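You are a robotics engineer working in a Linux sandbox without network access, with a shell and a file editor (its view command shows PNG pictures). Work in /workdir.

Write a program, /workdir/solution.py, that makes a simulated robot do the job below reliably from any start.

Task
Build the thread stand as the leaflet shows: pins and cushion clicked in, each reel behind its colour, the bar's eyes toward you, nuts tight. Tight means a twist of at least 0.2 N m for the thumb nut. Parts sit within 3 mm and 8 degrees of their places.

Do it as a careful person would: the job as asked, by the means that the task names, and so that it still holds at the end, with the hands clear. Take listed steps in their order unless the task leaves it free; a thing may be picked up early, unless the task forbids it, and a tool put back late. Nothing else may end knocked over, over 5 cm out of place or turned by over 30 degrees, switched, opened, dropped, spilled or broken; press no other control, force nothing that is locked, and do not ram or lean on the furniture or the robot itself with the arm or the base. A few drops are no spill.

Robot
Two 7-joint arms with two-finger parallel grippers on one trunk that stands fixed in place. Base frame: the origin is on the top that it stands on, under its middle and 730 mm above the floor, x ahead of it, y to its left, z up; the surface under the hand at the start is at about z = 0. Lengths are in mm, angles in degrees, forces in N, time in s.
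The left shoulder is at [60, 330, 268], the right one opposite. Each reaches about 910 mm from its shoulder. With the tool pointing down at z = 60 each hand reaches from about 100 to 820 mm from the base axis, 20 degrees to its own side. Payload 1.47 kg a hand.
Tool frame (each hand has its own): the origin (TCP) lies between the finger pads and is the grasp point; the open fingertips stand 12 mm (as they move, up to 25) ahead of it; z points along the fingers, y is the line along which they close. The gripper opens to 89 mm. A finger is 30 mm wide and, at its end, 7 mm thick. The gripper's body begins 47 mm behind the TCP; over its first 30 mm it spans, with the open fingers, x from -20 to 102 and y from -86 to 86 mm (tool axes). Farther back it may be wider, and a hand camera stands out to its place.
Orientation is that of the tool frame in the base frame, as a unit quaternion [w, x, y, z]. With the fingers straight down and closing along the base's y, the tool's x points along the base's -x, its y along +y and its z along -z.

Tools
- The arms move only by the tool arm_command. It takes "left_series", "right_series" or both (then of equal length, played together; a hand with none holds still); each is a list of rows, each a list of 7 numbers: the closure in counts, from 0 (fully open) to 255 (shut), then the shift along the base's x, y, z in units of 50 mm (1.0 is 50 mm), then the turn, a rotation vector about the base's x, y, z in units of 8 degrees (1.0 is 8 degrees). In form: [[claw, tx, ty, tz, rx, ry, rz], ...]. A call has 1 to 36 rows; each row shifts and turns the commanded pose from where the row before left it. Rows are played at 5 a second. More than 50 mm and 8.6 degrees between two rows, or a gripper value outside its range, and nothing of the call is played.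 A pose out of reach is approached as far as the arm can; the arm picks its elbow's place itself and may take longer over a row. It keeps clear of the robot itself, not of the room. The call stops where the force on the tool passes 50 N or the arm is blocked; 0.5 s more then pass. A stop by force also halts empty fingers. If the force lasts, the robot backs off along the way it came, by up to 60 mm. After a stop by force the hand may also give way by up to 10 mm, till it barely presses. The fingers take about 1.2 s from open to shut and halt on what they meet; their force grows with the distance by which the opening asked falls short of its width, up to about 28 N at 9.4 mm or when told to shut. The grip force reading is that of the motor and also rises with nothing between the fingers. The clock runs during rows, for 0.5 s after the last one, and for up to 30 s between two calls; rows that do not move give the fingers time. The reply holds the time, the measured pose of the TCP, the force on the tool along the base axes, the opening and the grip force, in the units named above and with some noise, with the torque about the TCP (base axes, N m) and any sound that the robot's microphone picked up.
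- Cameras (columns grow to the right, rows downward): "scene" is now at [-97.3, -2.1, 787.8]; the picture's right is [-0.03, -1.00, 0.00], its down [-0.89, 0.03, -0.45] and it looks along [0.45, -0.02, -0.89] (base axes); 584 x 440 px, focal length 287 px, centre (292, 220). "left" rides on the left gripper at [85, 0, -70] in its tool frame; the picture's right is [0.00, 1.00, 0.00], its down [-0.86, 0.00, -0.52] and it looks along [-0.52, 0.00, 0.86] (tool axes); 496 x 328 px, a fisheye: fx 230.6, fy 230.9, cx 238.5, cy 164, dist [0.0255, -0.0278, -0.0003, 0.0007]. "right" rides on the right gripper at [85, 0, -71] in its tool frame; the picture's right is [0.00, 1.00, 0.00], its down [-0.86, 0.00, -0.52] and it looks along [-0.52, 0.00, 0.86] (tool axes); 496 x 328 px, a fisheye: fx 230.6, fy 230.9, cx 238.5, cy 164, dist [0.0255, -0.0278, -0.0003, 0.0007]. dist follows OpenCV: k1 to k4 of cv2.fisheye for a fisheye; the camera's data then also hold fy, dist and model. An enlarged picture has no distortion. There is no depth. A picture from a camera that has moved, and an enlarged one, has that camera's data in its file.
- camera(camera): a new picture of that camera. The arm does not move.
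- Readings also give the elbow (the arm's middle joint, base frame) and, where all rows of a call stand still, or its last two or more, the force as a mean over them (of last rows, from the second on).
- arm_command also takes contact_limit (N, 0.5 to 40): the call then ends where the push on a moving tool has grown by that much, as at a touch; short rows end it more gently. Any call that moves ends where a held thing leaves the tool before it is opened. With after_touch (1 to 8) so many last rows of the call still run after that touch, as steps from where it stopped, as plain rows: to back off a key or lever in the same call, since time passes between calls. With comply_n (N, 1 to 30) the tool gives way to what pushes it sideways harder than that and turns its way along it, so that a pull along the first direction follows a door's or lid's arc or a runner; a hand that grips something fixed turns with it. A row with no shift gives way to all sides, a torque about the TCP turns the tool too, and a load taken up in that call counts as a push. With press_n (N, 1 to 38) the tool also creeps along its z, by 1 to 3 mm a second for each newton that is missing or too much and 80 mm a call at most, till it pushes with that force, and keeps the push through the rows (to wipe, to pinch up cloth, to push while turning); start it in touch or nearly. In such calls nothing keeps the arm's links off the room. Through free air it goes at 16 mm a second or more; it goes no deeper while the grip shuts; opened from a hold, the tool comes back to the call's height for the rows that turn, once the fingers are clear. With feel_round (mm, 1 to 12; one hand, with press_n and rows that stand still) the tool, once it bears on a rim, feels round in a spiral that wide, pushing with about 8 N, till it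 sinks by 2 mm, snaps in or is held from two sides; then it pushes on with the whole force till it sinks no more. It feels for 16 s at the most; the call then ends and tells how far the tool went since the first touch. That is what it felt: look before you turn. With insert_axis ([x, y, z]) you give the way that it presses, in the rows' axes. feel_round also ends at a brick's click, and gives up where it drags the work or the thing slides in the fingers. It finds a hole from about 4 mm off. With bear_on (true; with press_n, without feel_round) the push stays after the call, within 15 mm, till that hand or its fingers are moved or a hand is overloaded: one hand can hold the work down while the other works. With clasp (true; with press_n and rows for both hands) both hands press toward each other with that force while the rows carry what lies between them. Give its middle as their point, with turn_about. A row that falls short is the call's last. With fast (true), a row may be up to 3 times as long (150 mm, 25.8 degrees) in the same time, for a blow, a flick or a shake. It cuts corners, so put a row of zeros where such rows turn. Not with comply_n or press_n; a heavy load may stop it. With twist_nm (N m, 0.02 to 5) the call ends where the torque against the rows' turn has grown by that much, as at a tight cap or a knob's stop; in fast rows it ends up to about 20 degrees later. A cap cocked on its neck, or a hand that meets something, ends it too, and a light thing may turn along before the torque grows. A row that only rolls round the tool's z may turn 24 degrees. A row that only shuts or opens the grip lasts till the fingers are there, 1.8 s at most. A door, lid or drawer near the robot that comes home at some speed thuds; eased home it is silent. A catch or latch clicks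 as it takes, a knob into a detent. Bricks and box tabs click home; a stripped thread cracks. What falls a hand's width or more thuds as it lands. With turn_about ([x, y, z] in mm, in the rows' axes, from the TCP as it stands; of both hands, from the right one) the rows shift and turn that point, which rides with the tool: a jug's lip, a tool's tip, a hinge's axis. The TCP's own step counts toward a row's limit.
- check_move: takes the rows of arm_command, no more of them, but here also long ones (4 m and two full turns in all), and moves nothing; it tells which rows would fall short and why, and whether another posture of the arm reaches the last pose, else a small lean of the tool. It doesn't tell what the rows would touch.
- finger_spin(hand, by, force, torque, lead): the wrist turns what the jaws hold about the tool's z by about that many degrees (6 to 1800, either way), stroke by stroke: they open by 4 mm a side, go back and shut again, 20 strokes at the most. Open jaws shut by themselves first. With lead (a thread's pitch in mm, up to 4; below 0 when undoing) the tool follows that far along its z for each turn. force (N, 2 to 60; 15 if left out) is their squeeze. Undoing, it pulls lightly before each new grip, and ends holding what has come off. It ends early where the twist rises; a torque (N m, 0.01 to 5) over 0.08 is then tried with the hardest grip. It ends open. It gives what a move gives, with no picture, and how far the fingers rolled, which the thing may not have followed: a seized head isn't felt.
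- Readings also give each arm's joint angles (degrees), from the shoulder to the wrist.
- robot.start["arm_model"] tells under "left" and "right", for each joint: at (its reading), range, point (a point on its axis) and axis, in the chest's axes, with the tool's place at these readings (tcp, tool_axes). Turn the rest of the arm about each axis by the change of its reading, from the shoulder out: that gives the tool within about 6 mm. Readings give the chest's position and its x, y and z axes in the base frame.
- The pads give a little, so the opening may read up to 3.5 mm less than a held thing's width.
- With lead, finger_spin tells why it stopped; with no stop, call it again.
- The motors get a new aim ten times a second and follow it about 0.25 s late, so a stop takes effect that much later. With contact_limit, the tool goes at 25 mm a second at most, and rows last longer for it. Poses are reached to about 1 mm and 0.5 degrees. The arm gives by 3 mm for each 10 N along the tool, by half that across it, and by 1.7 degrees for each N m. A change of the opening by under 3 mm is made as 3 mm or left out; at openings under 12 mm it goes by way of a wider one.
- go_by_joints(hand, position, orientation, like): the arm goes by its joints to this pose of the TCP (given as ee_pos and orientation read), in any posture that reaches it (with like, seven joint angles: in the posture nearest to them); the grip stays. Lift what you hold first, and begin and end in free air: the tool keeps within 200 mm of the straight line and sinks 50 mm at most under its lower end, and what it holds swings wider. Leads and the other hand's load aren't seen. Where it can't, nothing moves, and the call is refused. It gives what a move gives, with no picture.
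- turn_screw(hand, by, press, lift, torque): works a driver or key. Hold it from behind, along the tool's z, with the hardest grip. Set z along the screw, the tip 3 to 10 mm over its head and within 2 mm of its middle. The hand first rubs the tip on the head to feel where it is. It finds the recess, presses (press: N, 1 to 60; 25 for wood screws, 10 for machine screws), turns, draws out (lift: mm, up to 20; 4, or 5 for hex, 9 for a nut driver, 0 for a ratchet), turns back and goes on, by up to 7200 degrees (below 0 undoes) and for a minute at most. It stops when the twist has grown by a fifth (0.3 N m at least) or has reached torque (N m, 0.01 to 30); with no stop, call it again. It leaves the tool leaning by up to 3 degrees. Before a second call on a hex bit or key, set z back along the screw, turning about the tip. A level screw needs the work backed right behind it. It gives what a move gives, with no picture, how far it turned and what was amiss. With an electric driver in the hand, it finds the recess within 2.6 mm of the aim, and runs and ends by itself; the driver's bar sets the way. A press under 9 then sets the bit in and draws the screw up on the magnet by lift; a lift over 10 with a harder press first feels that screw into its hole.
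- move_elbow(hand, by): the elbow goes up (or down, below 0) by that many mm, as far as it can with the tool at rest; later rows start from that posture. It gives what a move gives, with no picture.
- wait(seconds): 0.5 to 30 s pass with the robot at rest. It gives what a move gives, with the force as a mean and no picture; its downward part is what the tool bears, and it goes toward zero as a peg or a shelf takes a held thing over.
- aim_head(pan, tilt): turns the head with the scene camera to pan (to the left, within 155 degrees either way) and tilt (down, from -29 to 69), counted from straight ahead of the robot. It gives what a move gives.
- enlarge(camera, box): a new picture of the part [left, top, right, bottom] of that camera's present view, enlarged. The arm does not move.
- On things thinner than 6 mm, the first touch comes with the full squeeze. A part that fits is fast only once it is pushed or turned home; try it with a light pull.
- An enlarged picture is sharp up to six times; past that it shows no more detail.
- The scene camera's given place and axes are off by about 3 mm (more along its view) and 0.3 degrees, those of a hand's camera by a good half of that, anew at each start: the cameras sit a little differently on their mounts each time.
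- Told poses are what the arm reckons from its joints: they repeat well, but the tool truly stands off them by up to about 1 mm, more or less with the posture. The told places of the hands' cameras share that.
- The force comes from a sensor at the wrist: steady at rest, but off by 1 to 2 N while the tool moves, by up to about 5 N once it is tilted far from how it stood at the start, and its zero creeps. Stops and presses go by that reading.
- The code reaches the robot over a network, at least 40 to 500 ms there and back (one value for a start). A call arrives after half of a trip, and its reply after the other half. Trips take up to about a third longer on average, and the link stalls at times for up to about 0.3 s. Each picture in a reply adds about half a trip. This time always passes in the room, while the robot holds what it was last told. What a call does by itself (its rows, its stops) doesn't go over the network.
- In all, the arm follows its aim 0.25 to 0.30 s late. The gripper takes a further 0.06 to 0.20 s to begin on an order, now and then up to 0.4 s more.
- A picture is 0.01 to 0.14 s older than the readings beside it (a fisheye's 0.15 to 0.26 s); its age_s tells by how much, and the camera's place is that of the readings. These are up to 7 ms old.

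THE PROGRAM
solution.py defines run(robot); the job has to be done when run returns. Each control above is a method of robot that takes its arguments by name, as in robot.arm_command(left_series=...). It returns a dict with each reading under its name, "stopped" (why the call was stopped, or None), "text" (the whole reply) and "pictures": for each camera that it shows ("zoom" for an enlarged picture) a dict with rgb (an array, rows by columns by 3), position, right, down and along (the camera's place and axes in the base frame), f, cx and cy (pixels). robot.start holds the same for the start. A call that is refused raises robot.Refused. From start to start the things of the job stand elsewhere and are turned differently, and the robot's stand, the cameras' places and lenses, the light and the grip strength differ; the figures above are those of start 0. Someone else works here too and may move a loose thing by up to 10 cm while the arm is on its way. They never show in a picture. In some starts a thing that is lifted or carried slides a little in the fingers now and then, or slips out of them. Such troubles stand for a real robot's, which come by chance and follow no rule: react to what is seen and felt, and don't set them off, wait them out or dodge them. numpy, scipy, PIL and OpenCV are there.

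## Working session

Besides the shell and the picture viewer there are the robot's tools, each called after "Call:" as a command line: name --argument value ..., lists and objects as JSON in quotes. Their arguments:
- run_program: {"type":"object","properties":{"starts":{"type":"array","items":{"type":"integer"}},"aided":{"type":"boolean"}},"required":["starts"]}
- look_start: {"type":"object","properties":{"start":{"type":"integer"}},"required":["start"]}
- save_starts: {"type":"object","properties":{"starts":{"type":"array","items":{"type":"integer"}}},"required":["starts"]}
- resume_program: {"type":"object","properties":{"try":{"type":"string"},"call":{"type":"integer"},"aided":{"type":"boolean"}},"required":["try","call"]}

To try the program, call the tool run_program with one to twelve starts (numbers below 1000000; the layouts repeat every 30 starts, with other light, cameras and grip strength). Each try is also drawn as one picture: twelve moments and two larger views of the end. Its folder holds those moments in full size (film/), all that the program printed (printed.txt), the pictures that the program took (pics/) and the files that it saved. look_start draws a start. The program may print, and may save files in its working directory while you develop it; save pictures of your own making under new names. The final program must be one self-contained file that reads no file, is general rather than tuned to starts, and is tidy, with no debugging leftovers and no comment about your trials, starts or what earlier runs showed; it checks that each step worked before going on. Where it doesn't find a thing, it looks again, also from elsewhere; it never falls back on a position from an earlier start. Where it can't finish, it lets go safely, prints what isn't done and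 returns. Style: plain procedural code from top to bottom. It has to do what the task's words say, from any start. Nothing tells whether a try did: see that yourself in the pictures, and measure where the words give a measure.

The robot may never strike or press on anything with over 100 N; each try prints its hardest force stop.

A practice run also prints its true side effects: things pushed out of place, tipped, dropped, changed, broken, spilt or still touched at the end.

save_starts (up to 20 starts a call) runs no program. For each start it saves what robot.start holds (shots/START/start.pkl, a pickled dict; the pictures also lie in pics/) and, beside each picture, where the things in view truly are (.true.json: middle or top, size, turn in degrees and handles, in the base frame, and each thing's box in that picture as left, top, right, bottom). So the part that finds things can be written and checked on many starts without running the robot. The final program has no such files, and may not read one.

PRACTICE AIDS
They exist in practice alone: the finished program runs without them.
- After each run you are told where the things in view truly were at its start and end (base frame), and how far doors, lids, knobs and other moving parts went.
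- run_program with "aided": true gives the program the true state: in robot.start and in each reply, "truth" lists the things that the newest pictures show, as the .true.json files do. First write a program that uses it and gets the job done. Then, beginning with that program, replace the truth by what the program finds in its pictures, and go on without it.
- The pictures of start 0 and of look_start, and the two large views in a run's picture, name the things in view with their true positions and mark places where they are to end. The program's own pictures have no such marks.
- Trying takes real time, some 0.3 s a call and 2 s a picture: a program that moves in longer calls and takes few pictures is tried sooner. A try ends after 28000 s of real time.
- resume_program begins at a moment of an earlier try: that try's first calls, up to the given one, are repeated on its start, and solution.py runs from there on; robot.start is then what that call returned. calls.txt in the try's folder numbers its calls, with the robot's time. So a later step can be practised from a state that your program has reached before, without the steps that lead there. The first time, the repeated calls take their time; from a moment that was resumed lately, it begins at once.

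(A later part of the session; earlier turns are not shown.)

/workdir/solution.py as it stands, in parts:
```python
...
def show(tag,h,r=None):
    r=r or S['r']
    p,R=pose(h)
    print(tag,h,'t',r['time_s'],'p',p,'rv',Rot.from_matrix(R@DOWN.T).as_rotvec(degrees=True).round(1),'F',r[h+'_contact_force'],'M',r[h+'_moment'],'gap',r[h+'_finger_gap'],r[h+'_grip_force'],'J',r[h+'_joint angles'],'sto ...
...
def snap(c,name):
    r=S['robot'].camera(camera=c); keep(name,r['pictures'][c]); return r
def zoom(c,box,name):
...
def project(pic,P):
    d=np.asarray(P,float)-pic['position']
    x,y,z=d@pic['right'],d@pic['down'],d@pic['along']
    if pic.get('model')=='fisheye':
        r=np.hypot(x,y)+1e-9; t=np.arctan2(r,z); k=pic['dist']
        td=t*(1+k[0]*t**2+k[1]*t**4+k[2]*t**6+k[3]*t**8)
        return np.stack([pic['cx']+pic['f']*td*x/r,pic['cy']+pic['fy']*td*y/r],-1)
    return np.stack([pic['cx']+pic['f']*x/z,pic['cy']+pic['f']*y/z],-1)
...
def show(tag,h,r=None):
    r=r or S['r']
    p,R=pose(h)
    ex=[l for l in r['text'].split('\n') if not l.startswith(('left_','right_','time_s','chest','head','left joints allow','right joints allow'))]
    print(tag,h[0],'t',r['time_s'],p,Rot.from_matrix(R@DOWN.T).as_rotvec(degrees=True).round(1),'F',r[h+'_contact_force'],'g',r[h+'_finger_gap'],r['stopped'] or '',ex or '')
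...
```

View /workdir/pics/o.png

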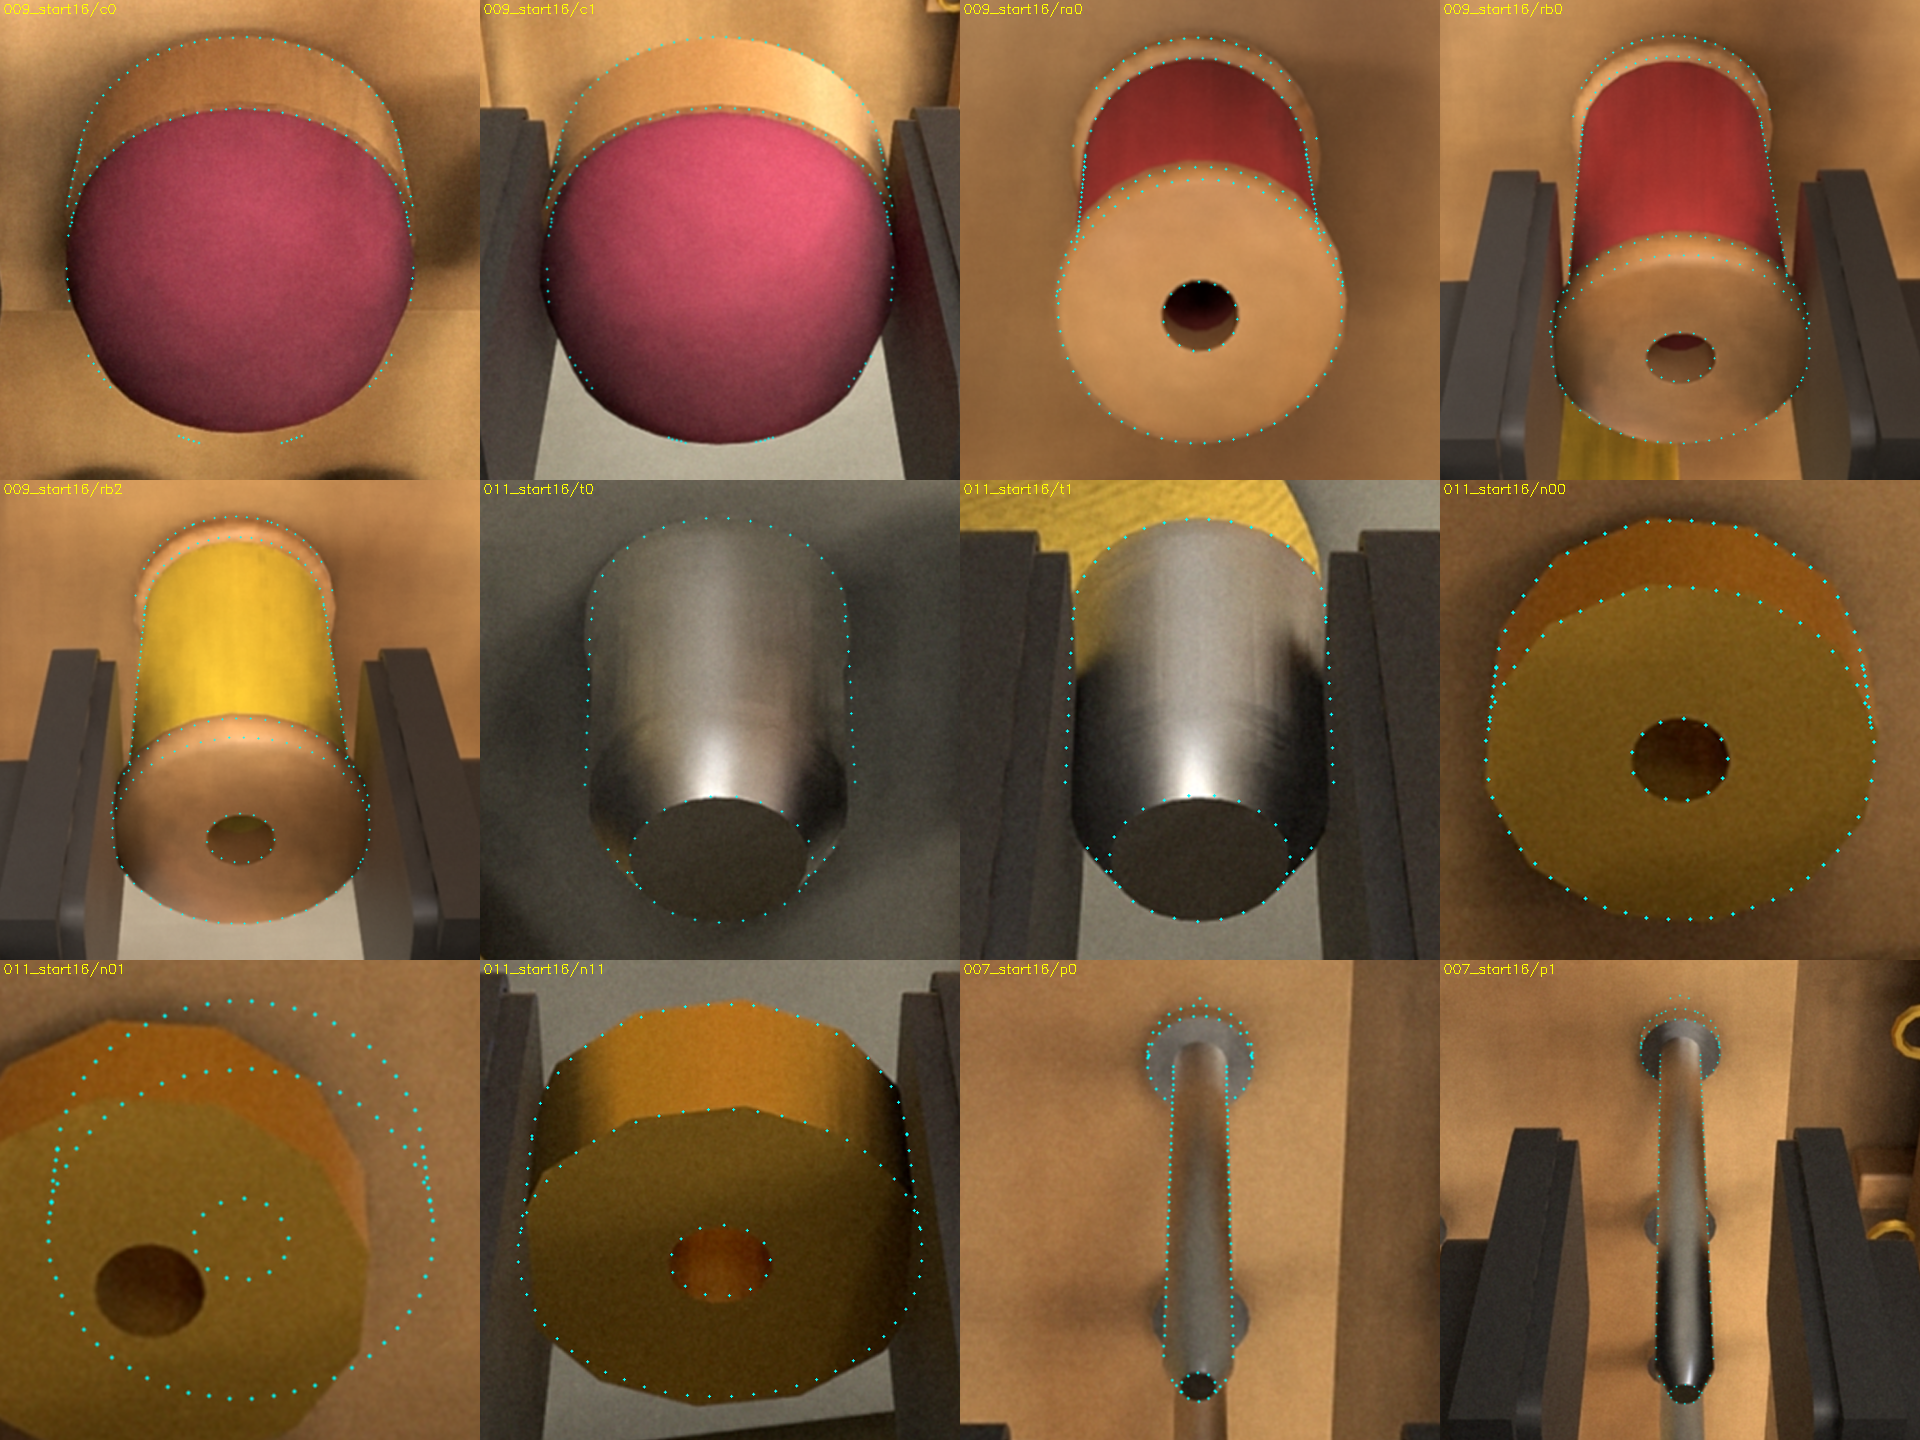

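```bash
cd /workdir/src; cat > a_head.py <<'E'
"""Build the thread stand: base facing the robot, pins, reels, thimble, cushion, bar, nuts.

Lengths are in mm and angles in degrees. Things are found by laying the outline of their known
shape over the edges in a picture: roughly in the scene camera, then closely in a hand camera.
"""
import cv2
import numpy as np
from scipy.optimize import least_squares, linear_sum_assignment
from scipy.spatial.transform import Rotation

UP = np.array([0.0, 0.0, 1.0])
LEVEL = np.eye(3)
SIDE = {'left': 1, 'right': -1}
TIP = 24.7           # from the TCP to the fingertips
TRAVEL = 205.0       # TCP height that clears the posts and keeps the wrist under the wall cabinet

# The base in its own frame: x along it, y from the colour dots toward the posts, z from the table.
DECK = 15.0
ROW = [-107.5 + 43 * k for k in range(6)]
DOTS = np.array([(x, -57, DECK) for x in ROW])
HOLES = np.array([(x, -30, DECK) for x in ROW])
CUSHION_HOLE = np.array([-40, 42, DECK])
PEG_FOOT = np.array([45, 42, DECK])
POST_FEET = np.array([(-115, 42, DECK), (115, 42, DECK)])
CORNERS = np.array([(-135, -68, DECK), (135, -68, DECK), (135, 68, DECK), (-135, 68, DECK)])

state = {}           # the robot, its latest reading, the cameras' corrections, the base's pose
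aims = {}            # for each hand, the pose and the closure that it was last told
things = []          # the parts as last seen


# ---------------------------------------------------------------- geometry

def spin(vector):
    """The rotation matrix of a rotation vector."""
    return Rotation.from_rotvec(vector, degrees=True).as_matrix()


def heading(way):
    return float(np.degrees(np.arctan2(way[1], way[0])))


def wrap(angle):
    return (angle + 180) % 360 - 180


def tool_rot(yaw, lean=0.0):
    """The tool pointing down, then yawed (0: camera toward the robot) and leant (above 0: camera up)."""
    return spin(yaw * UP) @ np.diag([-1.0, 1.0, -1.0]) @ spin([0, lean, 0])


def on_base(points):
    """Points of the base's own frame in the robot's frame."""
    place, rot = state['base']
    return place + np.asarray(points, float) @ rot.T


def ring(radius, centre, spacing=1.5):
    """Points and tangents of a level circle."""
    angle = np.linspace(0, 2 * np.pi, max(10, int(2 * np.pi * radius / spacing)), endpoint=False)
    c, s = np.cos(angle), np.sin(angle)
    return np.stack([centre[0] + radius * c, centre[1] + radius * s, centre[2] + 0 * c, -s, c, 0 * c], 1)


def line(start, end, spacing=1.5):
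    """Points and tangents of a straight edge."""
    way = np.subtract(end, start)
    count = max(1, round(np.linalg.norm(way) / spacing))
    points = start + (np.arange(count)[:, None] + 0.5) / count * way
    return np.hstack([points, np.tile(way / np.linalg.norm(way), (count, 1))])


def polygon(corners, spacing):
    return np.vstack([line(a, b, spacing) for a, b in zip(corners, np.roll(corners, -1, 0))])


E
cat > b_shapes.py <<'E'
# ---------------------------------------------------------------- shapes
# A turned part has a profile of (radius, height) about its middle and the rims that show as edges;
# any other has a wire of edge points. 'skin' is a ring on which its colour is read.

SHAPES = {
    'pin': {'profile': [(2, -37), (2.9, -36), (2.9, -27), (6, -27), (6, -24), (3, -24), (3, 33.5), (1.5, 37)],
            'rims': [(6, -24), (1.5, 37)], 'skin': (5, -24)},
    'reel': {'profile': [(14, -24), (14.5, -23), (14.5, -21), (13, -20), (13, 20), (14.5, 21), (14.5, 23), (14, 24)],
             'rims': [(13, -20), (3.75, 24)], 'skin': (13, -10)},
    'cushion': {'profile': [(2.9, -22), (2.9, -12), (20, -12), (20, 0), (19.2, 0), (19.2, 4), (18, 10), (14, 16), (8, 20.5), (0, 22)],
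                'rims': [(19.2, 0)], 'skin': (18, 10)},
    'thimble': {'profile': [(9, -11), (9, -9), (8.3, 6), (5.5, 11)], 'rims': [(5.5, 11)], 'skin': (8.6, 0)},
    'nut': {'profile': [(13.5, -5), (13.5, 5)], 'rims': [(13.5, 5), (3.3, 5)], 'skin': (8, 5)},
    'bar': {'wire': np.vstack([polygon([(-130, -9, 6), (130, -9, 6), (130, 9, 6), (-130, 9, 6)], 4)]
                              + [ring(3.75, (x, 0, 6), 1) for x in (-115, 115)]
                              + [ring(r, (x, -14, 0)) for x in ROW for r in (3, 4.6)])},
    'base': {'wire': np.vstack([polygon(CORNERS, 8)] + [ring(6.2, dot) for dot in DOTS]
                               + [ring(3.1, hole) for hole in HOLES])},
    'dot': {'wire': ring(6.2, (0, 0, 0))},
    'hole': {'wire': ring(3.1, (0, 0, 0), 0.7)},
    'peg': {'profile': [(6, 0), (6, 12.5), (4, 14.5)], 'rims': [(4, 14.5)]},
    'post': {'profile': [(6.5, 0), (6.5, 90), (3, 90), (3, 110), (2, 112)], 'rims': [(6.5, 90), (2, 112)]},
}


def unhidden(shape, points, eye):
    """Which of these points on a turned part the eye sees; all in the part's own frame."""
    radii, heights = np.array(shape['profile'], float).T
    way = (eye - points) / np.linalg.norm(eye - points, axis=1, keepdims=True)
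    path = points[:, None] + way[:, None] * np.geomspace(0.7, 100, 26)[:, None]
    return ~(np.hypot(path[..., 0], path[..., 1]) < np.interp(path[..., 2], heights, radii, 0, 0) - 0.1).any(1)


def turned_edges(shape, eye):
    """The rims and the silhouette of a turned part, in its own frame."""
    profile = np.array([(0, shape['profile'][0][1])] + shape['profile'] + [(0, shape['profile'][-1][1])], float)
    slopes = np.diff(profile, axis=0)
    reach, bearing = max(np.hypot(*eye[:2]), 1e-6), np.arctan2(eye[1], eye[0])
    edges = [ring(r, (0, 0, z)) for r, z in shape['rims']]
    for k, ((r, z), (dr, dz)) in enumerate(zip(profile[1:-1], slopes[1:])):
        cosine = (r + dr / max(dz, 1e-6) * (eye[2] - z)) / reach
        if dz > 0.3 and abs(cosine) < 1:
            for angle in (bearing - np.arccos(cosine), bearing + np.arccos(cosine)):
                out = np.array([np.cos(angle), np.sin(angle), 0])
                edges.append(line(r * out + z * UP, (r + dr) * out + (z + dz) * UP))
        if r > 0 and (r, z) not in shape['rims'] and slopes[k, 0] * dz > slopes[k, 1] * dr:
            corner = ring(r, (0, 0, z))
            outward = corner[:, :2] @ eye[:2] / r - r
            facing = [rise * outward - run * (eye[2] - z) > 0 for run, rise in slopes[k:k + 2]]
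            edges.append(corner[facing[0] != facing[1]])
    edges = np.vstack(edges)
    return edges[unhidden(shape, edges[:, :3], eye)]


def outline(kind, place, rot, eye):
    """Points and tangents of the edges that a thing shows to the eye."""
    shape = SHAPES[kind]
    edges = shape['wire'] if 'wire' in shape else turned_edges(shape, (eye - place) @ rot)
    return place + edges[:, :3] @ rot.T, edges[:, 3:] @ rot.T


E
cat > c_move.py <<'E'
# ---------------------------------------------------------------- moving

def call(control, **arguments):
    state['reading'] = getattr(state['robot'], control)(**arguments)
    return state['reading']


def tool_pose(hand):
    w, x, y, z = state['reading'][hand + '_orientation']
    return np.array(state['reading'][hand + '_ee_pos'], float), Rotation.from_quat([x, y, z, w]).as_matrix()


def finger_gap(hand):
    return state['reading'][hand + '_finger_gap']


def closure(gap):
    return float(np.interp(gap, [0, 6, 12, 22.4, 36.7, 54, 72, 88.7], [255, 235, 220, 190, 150, 100, 50, 0]))


def wrist_roll(hand, place, yaw):
    """About where the last joint stands at this pose when the elbow is up."""
    return SIDE[hand] * (yaw - heading(place - np.array([60, 330 * SIDE[hand], 0]))) - 180


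def easy_yaw(hand, place, yaw, period=360, roll=10):
    """Of the yaws that differ from this one by whole periods, the one that puts the last joint nearest to roll."""
    return yaw + SIDE[hand] * period * round((roll - wrist_roll(hand, place, yaw)) / period)


def take_aim(hand):
    """Go on from where the tool is, after it was stopped or has moved by itself."""
    place, rot = tool_pose(hand)
    yaw = easy_yaw(hand, place, heading(rot[:, 1]) - 90, roll=state['reading'][hand + '_joint angles'][6])
    aims[hand].update(place=place, rot=rot, yaw=yaw, lean=float(np.degrees(np.arctan2(rot[2, 0], -rot[2, 2]))))


def rows_to(hand, place, yaw=None, lean=None, step=40.0, count=None):
    """The rows of a straight move from the hand's aim; the aim moves on to its end."""
    aim = aims[hand]
    start = np.array([*aim['place'], aim['yaw'], aim['lean']])
    way = np.array([*place, aim['yaw'] if yaw is None else yaw, aim['lean'] if lean is None else lean]) - start
    count = count or int(max(np.linalg.norm(way[:3]) / step, np.hypot(*way[3:]) / 7)) + 1
    rows = []
    for k in range(1, count + 1):
        pose = start + way * k / count
        rot = tool_rot(*pose[3:])
        turn = Rotation.from_matrix(rot @ aim['rot'].T).as_rotvec(degrees=True)
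        rows.append([aim['claw']] + (way[:3] / count / 50).tolist() + (turn / 8).tolist())
        aim.update(place=pose[:3], rot=rot, yaw=pose[3], lean=pose[4])
    return rows


def still(hand, count):
    return [[aims[hand]['claw'], 0, 0, 0, 0, 0, 0]] * count


def play(series, **options):
    """Play rows on one hand or both, and let the tools come to rest. True if they got to their aims."""
    length = max(len(rows) for rows in series.values()) + 2
    series = {hand: rows + still(hand, length - len(rows)) for hand, rows in series.items()}
    for first in range(0, length, 36):
        stopped = call('arm_command', **{hand + '_series': rows[first:first + 36] for hand, rows in series.items()},
                       **options)['stopped']
        if stopped:
            break
    arrived = not stopped
    for hand in series:
        place, rot = tool_pose(hand)
        astray = (np.linalg.norm(place - aims[hand]['place']) > 3
                  or Rotation.from_matrix(rot @ aims[hand]['rot'].T).magnitude() > np.radians(2.5))
        if stopped or astray:
            take_aim(hand)
            arrived = False
    return arrived


def move(hand, place, yaw=None, lean=None, step=40.0, **options):
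    return play({hand: rows_to(hand, place, yaw, lean, step)}, **options)


def travel_rows(hand, place, yaw, lean=0.0, height=TRAVEL):
    """Up, across and down."""
    start = aims[hand]['place']
    rows = rows_to(hand, [*start[:2], max(height, start[2])])
    return rows + rows_to(hand, [*place[:2], max(height, place[2])], yaw, lean) + rows_to(hand, place)


def travel(hand, place, yaw, lean=0.0, height=TRAVEL):
    return play({hand: travel_rows(hand, place, yaw, lean, height)})


def settle(hand):
    """Take out what the tool stands off its aim."""
    for _ in range(3):
        miss = aims[hand]['place'] - tool_pose(hand)[0]
        if np.abs(miss).max() < 0.35:
            return
        call('arm_command', **{hand + '_series': [[aims[hand]['claw']] + (miss / 50).tolist() + [0, 0, 0]] + still(hand, 2)})


def set_gap(gap, *hands):
    for hand in hands:
        aims[hand]['claw'] = closure(gap)
    call('arm_command', **{hand + '_series': still(hand, 3) for hand in hands})


def rest_place(hand):
    return np.array([290, 410 * SIDE[hand], 225.0])


def park(*hands):
    """Take the hands aside, out of the scene camera's view of the work."""
    series = {hand: travel_rows(hand, rest_place(hand), 90 * SIDE[hand]) for hand in hands
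              if np.linalg.norm(aims[hand]['place'] - rest_place(hand)) > 5}
    return not series or play(series)


def raise_elbows():
    """Bring both arms aside and into one posture: elbow up, clear of the walls, and the wrist unwound."""
    play({hand: rows_to(hand, rest_place(hand)) for hand in SIDE})
    for hand, side in SIDE.items():
        x, y, z, w = Rotation.from_matrix(tool_rot(90 * side)).as_quat().tolist()
        call('go_by_joints', hand=hand, position=rest_place(hand).tolist(), orientation=[w, x, y, z],
             like=[-20, -40, 0, 145, 0, 75, -110])
        take_aim(hand)
    return all(abs(aims[hand]['yaw'] - 90 * side) < 5 for hand, side in SIDE.items())


E
cat > d_see.py <<'E'
# ---------------------------------------------------------------- seeing

def note_cameras():
    """Keep each camera's lens and where it sits: the scene camera in the room, the others on their tools."""
    state['cameras'] = {}
    for name, raw in state['reading']['pictures'].items():
        place, rot = tool_pose(name) if name in SIDE else (np.zeros(3), LEVEL)
        state['cameras'][name] = {
            'eye': (raw['position'] - place) @ rot, 'axes': rot.T @ np.array([raw['right'], raw['down'], raw['along']]).T,
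            'f': raw['f'], 'centre': np.array([raw['cx'], raw['cy']]), 'size': np.array(raw['rgb'].shape[1::-1]),
            'error': np.zeros(6)}


def corrected(pic, error):
    """The picture with its camera shifted and turned in its own axes."""
    return dict(pic, eye=pic['eye'] + pic['axes'] @ error[:3], axes=pic['axes'] @ spin(error[3:]))


def look(name, points, margin):
    """An enlarged picture that holds these points and the margin round them, as far as the camera sees them."""
    camera = state['cameras'][name]
    place, rot = tool_pose(name) if name in SIDE else (np.zeros(3), LEVEL)
    seen = ((np.atleast_2d(points) - place) @ rot - camera['eye']) @ camera['axes']
    seen = (seen[:, None] + margin * np.array([[1, 0, 0], [-1, 0, 0], [0, 1, 0], [0, -1, 0]])).reshape(-1, 3)
    off = np.hypot(seen[:, 0], seen[:, 1]) + 1e-9
    scale = np.arctan2(off, seen[:, 2]) / off if name in SIDE else 1 / seen[:, 2]
    pixels = camera['centre'] + camera['f'] * seen[:, :2] * scale[:, None]
    low, high = np.clip(pixels.min(0), 0, camera['size'] - 30), np.clip(pixels.max(0), 30, camera['size'])
    raw = call('enlarge', camera=name, box=[int(v) for v in (*low, *high)])['pictures']['zoom']
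    return corrected({'rgb': raw['rgb'].astype(np.float32), 'eye': np.array(raw['position'], float),
                      'axes': np.array([raw['right'], raw['down'], raw['along']], float).T, 'f': raw['f'],
                      'centre': np.array([raw['cx'], raw['cy']], float), 'fields': {}}, camera['error'])


def project(pic, points):
    seen = (points - pic['eye']) @ pic['axes']
    return pic['centre'] + pic['f'] * seen[..., :2] / np.maximum(seen[..., 2:], 1.0)


def in_view(pic, pixels):
    return ((pixels > 3) & (pixels < np.array(pic['rgb'].shape[1::-1]) - 3)).all(-1)


def sample(image, pixels):
    """The image's values at these pixels, zero outside it."""
    grid = (pixels.astype(np.float32) - 0.5).reshape(-1, pixels.shape[-2], 2)
    return cv2.remap(image, grid, None, cv2.INTER_LINEAR).reshape(pixels.shape[:-1] + image.shape[2:])


def gradients(pic, blur):
    """The colour structure tensor: xx, yy and xy."""
    smooth = cv2.GaussianBlur(np.log(pic['rgb'] + 15), (0, 0), blur)
    gx, gy = cv2.Sobel(smooth, -1, 1, 0), cv2.Sobel(smooth, -1, 0, 1)
    return (gx * gx).sum(2), (gy * gy).sum(2), (gx * gy).sum(2)


def edge_response(pic, blur, pixels, normals):
    """How clearly the picture shows edges with these normals at these pixels: 1 at best, below 0 across them."""
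    if blur not in pic['fields']:
        xx, yy, xy = gradients(pic, blur)
        noise = 3 * np.percentile(xx + yy, 35) + (0.06 / blur) ** 2
        around = 0.35 * (xx + yy) + 0.65 * cv2.GaussianBlur(xx + yy, (0, 0), 2.0 * blur) + noise
        pic['fields'][blur] = (np.dstack([xx - yy, 2 * xy]) / (1.6 * around[..., None])).astype(np.float32)
    field, (nx, ny) = sample(pic['fields'][blur], pixels), normals.T
    return field[..., 0] * (nx * nx - ny * ny) + field[..., 1] * 2 * nx * ny


def edge_pixels(pic, points, tangents):
    """The pixels of edge points, and the normals of the edges there."""
    pixels = project(pic, points)
    along = project(pic, points + 0.1 * tangents) - pixels
    return pixels, along[:, ::-1] * [1, -1] / (np.linalg.norm(along, axis=1, keepdims=True) + 1e-9)


def edge_matches(pic, kind, place, rot, reach):
    """The thing's edge points in its own frame; for each, the best edge within reach, its normal and a weight."""
    points, tangents = outline(kind, place, rot, pic['eye'])
    pixels, normals = edge_pixels(pic, points, tangents)
    steps = np.arange(-reach, reach + 0.1, 0.25)[:, None]
    response = np.maximum(edge_response(pic, 1.0, pixels + steps[..., None] * normals, normals), 1e-3)
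    best = (response * (1 - 0.5 * (steps / reach) ** 2)).argmax(0)
    mass = (np.abs(steps - steps[best, 0]) <= 1.25) * response ** 2
    weight = 2 * np.clip(response[best, np.arange(len(best))] - 0.15, 0, 0.5) * in_view(pic, pixels)
    return (points - place) @ rot, pixels + ((mass * steps).sum(0) / mass.sum(0))[:, None] * normals, normals, weight


def edge_misfit(pic, place, rot, matches):
    points, pixels, normals, weight = matches
    return weight * ((project(pic, place + points @ rot.T) - pixels) * normals).sum(1)


def likeness(pics, kind, place, rot):
    """The share of a thing's outline, as far as it is in view, that the pictures show."""
    found = []
    for pic in pics:
        pixels, normals = edge_pixels(pic, *outline(kind, place, rot, pic['eye']))
        found.extend(np.clip(edge_response(pic, 1.0, pixels, normals) / 0.8, -0.3, 1)[in_view(pic, pixels)])
    return float(sum(found) / max(len(found), 0.4 * len(pixels)))


def fit(pics, kind, place, rot, slack, frame=LEVEL, reaches=(4, 3, 2, 2)):
    """Pull a thing's pose onto the edges; slack is how far it may be off along and about the axes of frame."""
    def moved(change):
        return place + frame @ (change * slack)[:3], spin(frame @ (change * slack)[3:]) @ rot

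    def misfit(change):
        pose = moved(change)
        return np.concatenate([edge_misfit(pic, *pose, found) for pic, found in zip(pics, matches)] + [change])

    change = np.zeros(6)
    for reach in reaches:
        matches = [edge_matches(pic, kind, *moved(change), reach) for pic in pics]
        change = least_squares(misfit, change, loss='soft_l1', f_scale=0.15 * reach, max_nfev=10).x
    place, rot = moved(change)
    return {'kind': kind, 'place': place, 'rot': rot, 'score': likeness(pics, kind, place, rot)}


def scan(pic, kind, rot, places, step):
    """The rough likeness of a thing at each of some places that lie close together, a step apart."""
    middle = places.mean(0)
    points, tangents = outline(kind, middle, rot, pic['eye'])
    thinned = slice(None, None, max(1, len(points) // (200 if 'wire' in SHAPES[kind] else 70)))
    points, tangents = points[thinned], tangents[thinned]
    blur = max(1.0, round(0.5 * step * pic['f'] / np.linalg.norm(middle - pic['eye'])))
    pixels = project(pic, places[:, None] + (points - middle))
    return np.clip(edge_response(pic, blur, pixels, edge_pixels(pic, points, tangents)[1]), -0.3, 0.8).mean(1)


def search(pic, kind, poses, low, high, step, count):
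    """The likeliest poses of a thing, one for each spot, in a patch of the table; poses are (height, rotation)."""
    grid = np.stack(np.meshgrid(np.arange(low[0], high[0], step), np.arange(low[1], high[1], step), [0.0]), -1)[:, :, 0]
    busy = edge_density(pic, grid + poses[0][0] * UP) > 0.1
    scores, which = np.zeros(busy.shape, np.float32), np.zeros(busy.shape, int)
    tiles = np.where(busy, ((grid - [*low, 0]) // 90) @ [1, 100, 0], -1)
    for tile in np.unique(tiles[busy]):
        cells = tiles == tile
        found = np.array([scan(pic, kind, rot, grid[cells] + height * UP, step) for height, rot in poses])
        scores[cells], which[cells] = found.max(0), found.argmax(0)
    peaks = np.argwhere((scores >= cv2.dilate(scores, np.ones((7, 7)))) & (scores > 0.1))
    peaks = sorted(map(tuple, peaks), key=lambda cell: -scores[cell])[:count]
    return [(grid[cell] + poses[which[cell]][0] * UP, poses[which[cell]][1]) for cell in peaks]


def edge_density(pic, points):
    """Near 0 where the picture is plain round these points, and near 1 where an edge passes within 12 mm."""
    xx, yy, _ = gradients(pic, 1.0)
    width = int(24 * pic['f'] / np.linalg.norm(points.reshape(-1, 3).mean(0) - pic['eye'])) | 1
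    edges = (xx + yy > 12 * np.percentile(xx + yy, 35)).astype(np.float32)
    return sample(cv2.dilate(edges, np.ones((width, width))), project(pic, points))


def tint(pic, points):
    """The colour at these points whatever the brightness: red against green, and yellow against blue."""
    red, green, blue = np.log(np.median(sample(pic['rgb'], project(pic, points)), axis=0) + 15)
    return np.array([red - green, (red + green) / 2 - blue])


def skin_tint(pic, thing):
    radius, height = SHAPES[thing['kind']]['skin']
    points = ring(radius, (0, 0, height))[:, :3]
    seen = unhidden(SHAPES[thing['kind']], points, (pic['eye'] - thing['place']) @ thing['rot'])
    return tint(pic, thing['place'] + (points[seen] if seen.any() else points) @ thing['rot'].T)


E
cat > e_base.py <<'E'
# ---------------------------------------------------------------- the base

def table_pictures():
    """The table in three enlargements of the scene camera, with the hands aside."""
    park(*SIDE)
    return [look('scene', [(x, y + dy, 0) for x in (110, 580) for dy in (-220, 220)], 0) for y in (340, 0, -340)]


def find_base(pics):
    """Find the base by its row of dots. True if it was found."""
    best = {'score': 0}
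    for pic in pics:
        dots = [place for place, _ in search(pic, 'dot', [(DECK, LEVEL)], (100, -380), (600, 380), 1.5, 14)]
        guesses = []
        for a in dots:
            for b in dots:
                if abs(np.linalg.norm(b - a) - 86) < 3:
                    rot = spin(heading(b - a) * UP)
                    guesses += [(a - rot @ dot, rot) for dot in DOTS[:4]]
        guesses.sort(key=lambda pose: -scan(pic, 'base', pose[1], pose[0][None], 4)[0])
        for place, rot in guesses[:4]:
            found = fit(pics, 'base', place, rot, [3, 3, 0.3, 0, 0, 3])
            best = max(best, found, key=lambda thing: thing['score'])
    if best['score'] < 0.4:
        return False
    state['base'] = best['place'], best['rot']
    return True


def turning_spot(pics):
    """The nearest spot where the base has room to turn, from the edges that other things make on the table."""
    grid = np.stack(np.meshgrid(np.arange(0.0, 600, 2), np.arange(-500.0, 500, 2), [0.0]), -1)[:, :, 0]
    taken = np.zeros(grid.shape[:2], bool)
    for pic in pics:
        xx, yy, _ = gradients(pic, 1.0)
        edges = (xx + yy > 0.12).astype(np.uint8)
        cv2.fillConvexPoly(edges, cv2.convexHull(project(pic, on_base(
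            np.vstack([CORNERS * [1.05, 1.1, 1], CORNERS * [1.05, 1.1, 0]]))).astype(np.int32)), 0)
        for foot in on_base(POST_FEET):
            cv2.line(edges, *project(pic, foot + [[0, 0, 0], [0, 0, 115]]).astype(int).tolist(), 0, 30)
        taken |= sample(edges, project(pic, grid)) > 0
    taken[grid[..., 0] < 160] = False
    room = 2 * cv2.distanceTransform((~taken).astype(np.uint8), cv2.DIST_L2, 5)
    away = np.linalg.norm(grid - state['base'][0], axis=2)
    merit = np.where((grid[..., 0] >= 220) & (away < 160), np.minimum(room, 170) - 0.05 * away, -1000)
    return grid[np.unravel_index(merit.argmax(), merit.shape)]


def slide_base(spot, angle):
    """Take the base by its posts with both hands, slide it to the spot and turn it there."""
    place, rot = state['base']
    posts = sorted((POST_FEET + 77 * UP) @ rot.T, key=lambda post: -(spin(angle / 2 * UP) @ post)[1])
    posts = dict(zip(('left', 'right'), posts))
    yaws = {}
    for hand, post in posts.items():
        halfway = spot + spin(angle / 2 * UP) @ post
        yaws[hand] = easy_yaw(hand, halfway, heading(rot[:, 1]) + angle / 2, 180) - angle / 2
        aims[hand]['claw'] = closure(45)
    if (play({hand: travel_rows(hand, place + posts[hand] + 75 * UP, yaws[hand]) for hand in SIDE})
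            and play({hand: rows_to(hand, place + posts[hand]) for hand in SIDE}, contact_limit=6)):
        set_gap(0, *SIDE)
        if all(9 < finger_gap(hand) < 16 for hand in SIDE):
            series = {hand: rows_to(hand, spot + posts[hand], count=int(np.linalg.norm(spot - place) / 8) + 1) for hand in SIDE}
            for share in np.linspace(0, angle, int(abs(angle) / 4) + 2)[1:]:
                for hand in SIDE:
                    series[hand] += rows_to(hand, spot + spin(share * UP) @ posts[hand], yaws[hand] + share, count=1)
            play(series)
    set_gap(45, *SIDE)
    park(*SIDE)


def face_base():
    """Turn the base on the table till its dots face the robot. Gives the last pictures, or None."""
    for _ in range(7):
        pics = table_pictures()
        if not find_base(pics):
            continue
        angle = wrap(-heading(state['base'][1][:, 1]))
        if abs(angle) < 12:
            return pics
        slide_base(turning_spot(pics), angle if abs(angle) < 100 else angle / 2)
    return None


def calibrate(hand):
    """Learn how the hand's camera sits on its mount, from views of the base with the hand turned several ways."""
    place, rot = state['base']
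    pics = []
    for x, y, z, yaw in ((0, 10, 200, 10), (0, -25, 85, 0), (-20, -45, 185, 90), (0, -90, 185, 180), (20, -45, 185, 250)):
        if travel(hand, on_base((-SIDE[hand] * x, y, z)), SIDE[hand] * yaw + heading(rot[:, 1]), height=185):
            pic = look(hand, on_base(np.vstack([DOTS[1:5], HOLES[1:5]])), 25)
            near = search(pic, 'base', [(0, rot)], place[:2] - 16, place[:2] + 16, 1.5, 1)
            found = fit([pic], 'base', *near[0], [3, 3, 3, 0.5, 0.5, 1], reaches=(8, 5, 3, 2)) if near else {'score': 0}
            if found['score'] > 0.3:
                pics.append((pic, edge_matches(pic, 'base', found['place'], found['rot'], 2)))

    def base_pose(values):
        return np.array([values[6], values[7], 0]), spin(values[8] * UP)

    def misfit(values):
        return np.concatenate([edge_misfit(corrected(pic, values[:6]), *base_pose(values), matches)
                               for pic, matches in pics] + [values[:6] / [2, 2, 2, 0.2, 0.2, 0.2]])

    park(hand)
    if len(pics) < 4:
        return False
    values = least_squares(misfit, [0] * 6 + [*place[:2], heading(rot[:, 0])]).x
    values = least_squares(misfit, values, loss='soft_l1').x
    state['cameras'][hand]['error'] = state['cameras'][hand]['error'] + values[:6]
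    state['base'] = base_pose(values)
    return np.abs(misfit(values)).mean() < 1.0


E
cat > /workdir/dev/wrap.py <<'E'


# ================= practice wrapper (never part of the final program)
import pickle as _pk, time as _tm, traceback as _tb
np.set_printoptions(precision=1, suppress=True, linewidth=220)
_L = open('log.txt', 'w'); _D = {'n': 0, 'pics': 0, 'truth': None}
def _log(*a): print(*a, file=_L, flush=True)
def _truth(name): return [(np.array(t['centre'], float), t['yaw'], t['tilt']) for t in (_D['truth'] or []) if t['name'] == name]
_call0 = call
def call(control, **a):
    import inspect
    who = '<'.join(f.function for f in inspect.stack(0)[1:6] if f.function not in ('play', 'move', 'run', '_run0', 'look', '<module>', '_look0') and not f.function.startswith('_'))
    try: r = _call0(control, **a)
    except Exception as e:
        _log('REFUSED', control, who, e); raise
    _D['n'] += 1
    if r.get('truth') is not None: _D['truth'] = r['truth']['things'] if isinstance(r['truth'], dict) else r['truth']
    hs = [h for h in SIDE if h + '_series' in a or a.get('hand') == h]
    ex = [l for l in r['text'].split('\n') if not l.startswith(('left_', 'right_', 'time_s', 'chest', 'head', 'left joints allow', 'right joints allow', 'stopped', 'truth', 'picture'))]
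    s = f"{_D['n']:3d} {r['time_s']:6.1f} {control[:3]} {who}"
    if control == 'enlarge': s += f" {a['camera']} p{_D['pics']:03d}"; ex = []
    for h in hs:
        p, R = tool_pose(h); J = r[h + '_joint angles']
        s += f" | {h[0]} {p} d{p - aims[h].get('place', p)} y{wrap(heading(R[:, 1]) - 90):.0f} g{r[h + '_finger_gap']} F{np.array(r[h + '_contact_force'])} J3 {J[2]:.0f} J7 {J[6]:.0f} E{np.array(r[h + '_elbow']).round().astype(int)}"
    _log(s, (r['stopped'] or '').split(';')[0].replace('the force on the tool changed by as much as was asked', 'touch')[:150], [e[:200] for e in ex] or '')
    return r
_look0 = look
def look(name, points, margin):
    pic = _look0(name, points, margin); pic['id'] = _D['pics']
    _pk.dump(dict(pic, rgb=pic['rgb'].astype(np.uint8), fields={}, name=name, truth=_D['truth'], tcp={h: tool_pose(h) for h in SIDE}, gap={h: finger_gap(h) for h in SIDE}, base=state.get('base'), error=state['cameras'][name]['error']), open(f"p{_D['pics']:03d}.pkl", 'wb'))
    _D['pics'] += 1
    return pic
_run0 = run
def run(robot):
    t0 = _tm.time()
    _D['truth'] = robot.start.get('truth')
    try: _run0(robot)
    except Exception: _tb.print_exc(file=_L); _L.flush(); print('EXC', _tb.format_exc()[-300:])
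    _log('real', _tm.time() - t0, 'cpu', _tm.process_time())
E
cat > /workdir/dev/x1.py <<'E'
def run(robot):
    state.update(robot=robot, reading=robot.start)
    for hand in SIDE:
        aims[hand] = {'claw': 0.0}
        take_aim(hand)
    note_cameras()
    _log('elbows', raise_elbows())
    pics = table_pictures()
    ok = find_base(pics); _log('base', ok, state.get('base', [0])[0], ok and heading(state['base'][1][:, 0]), _truth('thread stand base'), ok and turning_spot(pics))
E
cd /workdir; cat src/{a_head,b_shapes,c_move,d_see,e_base}.py dev/x1.py dev/wrap.py > solution.py; python -c "import solution"; rm -f log.txt
```

```text
(no output)
```

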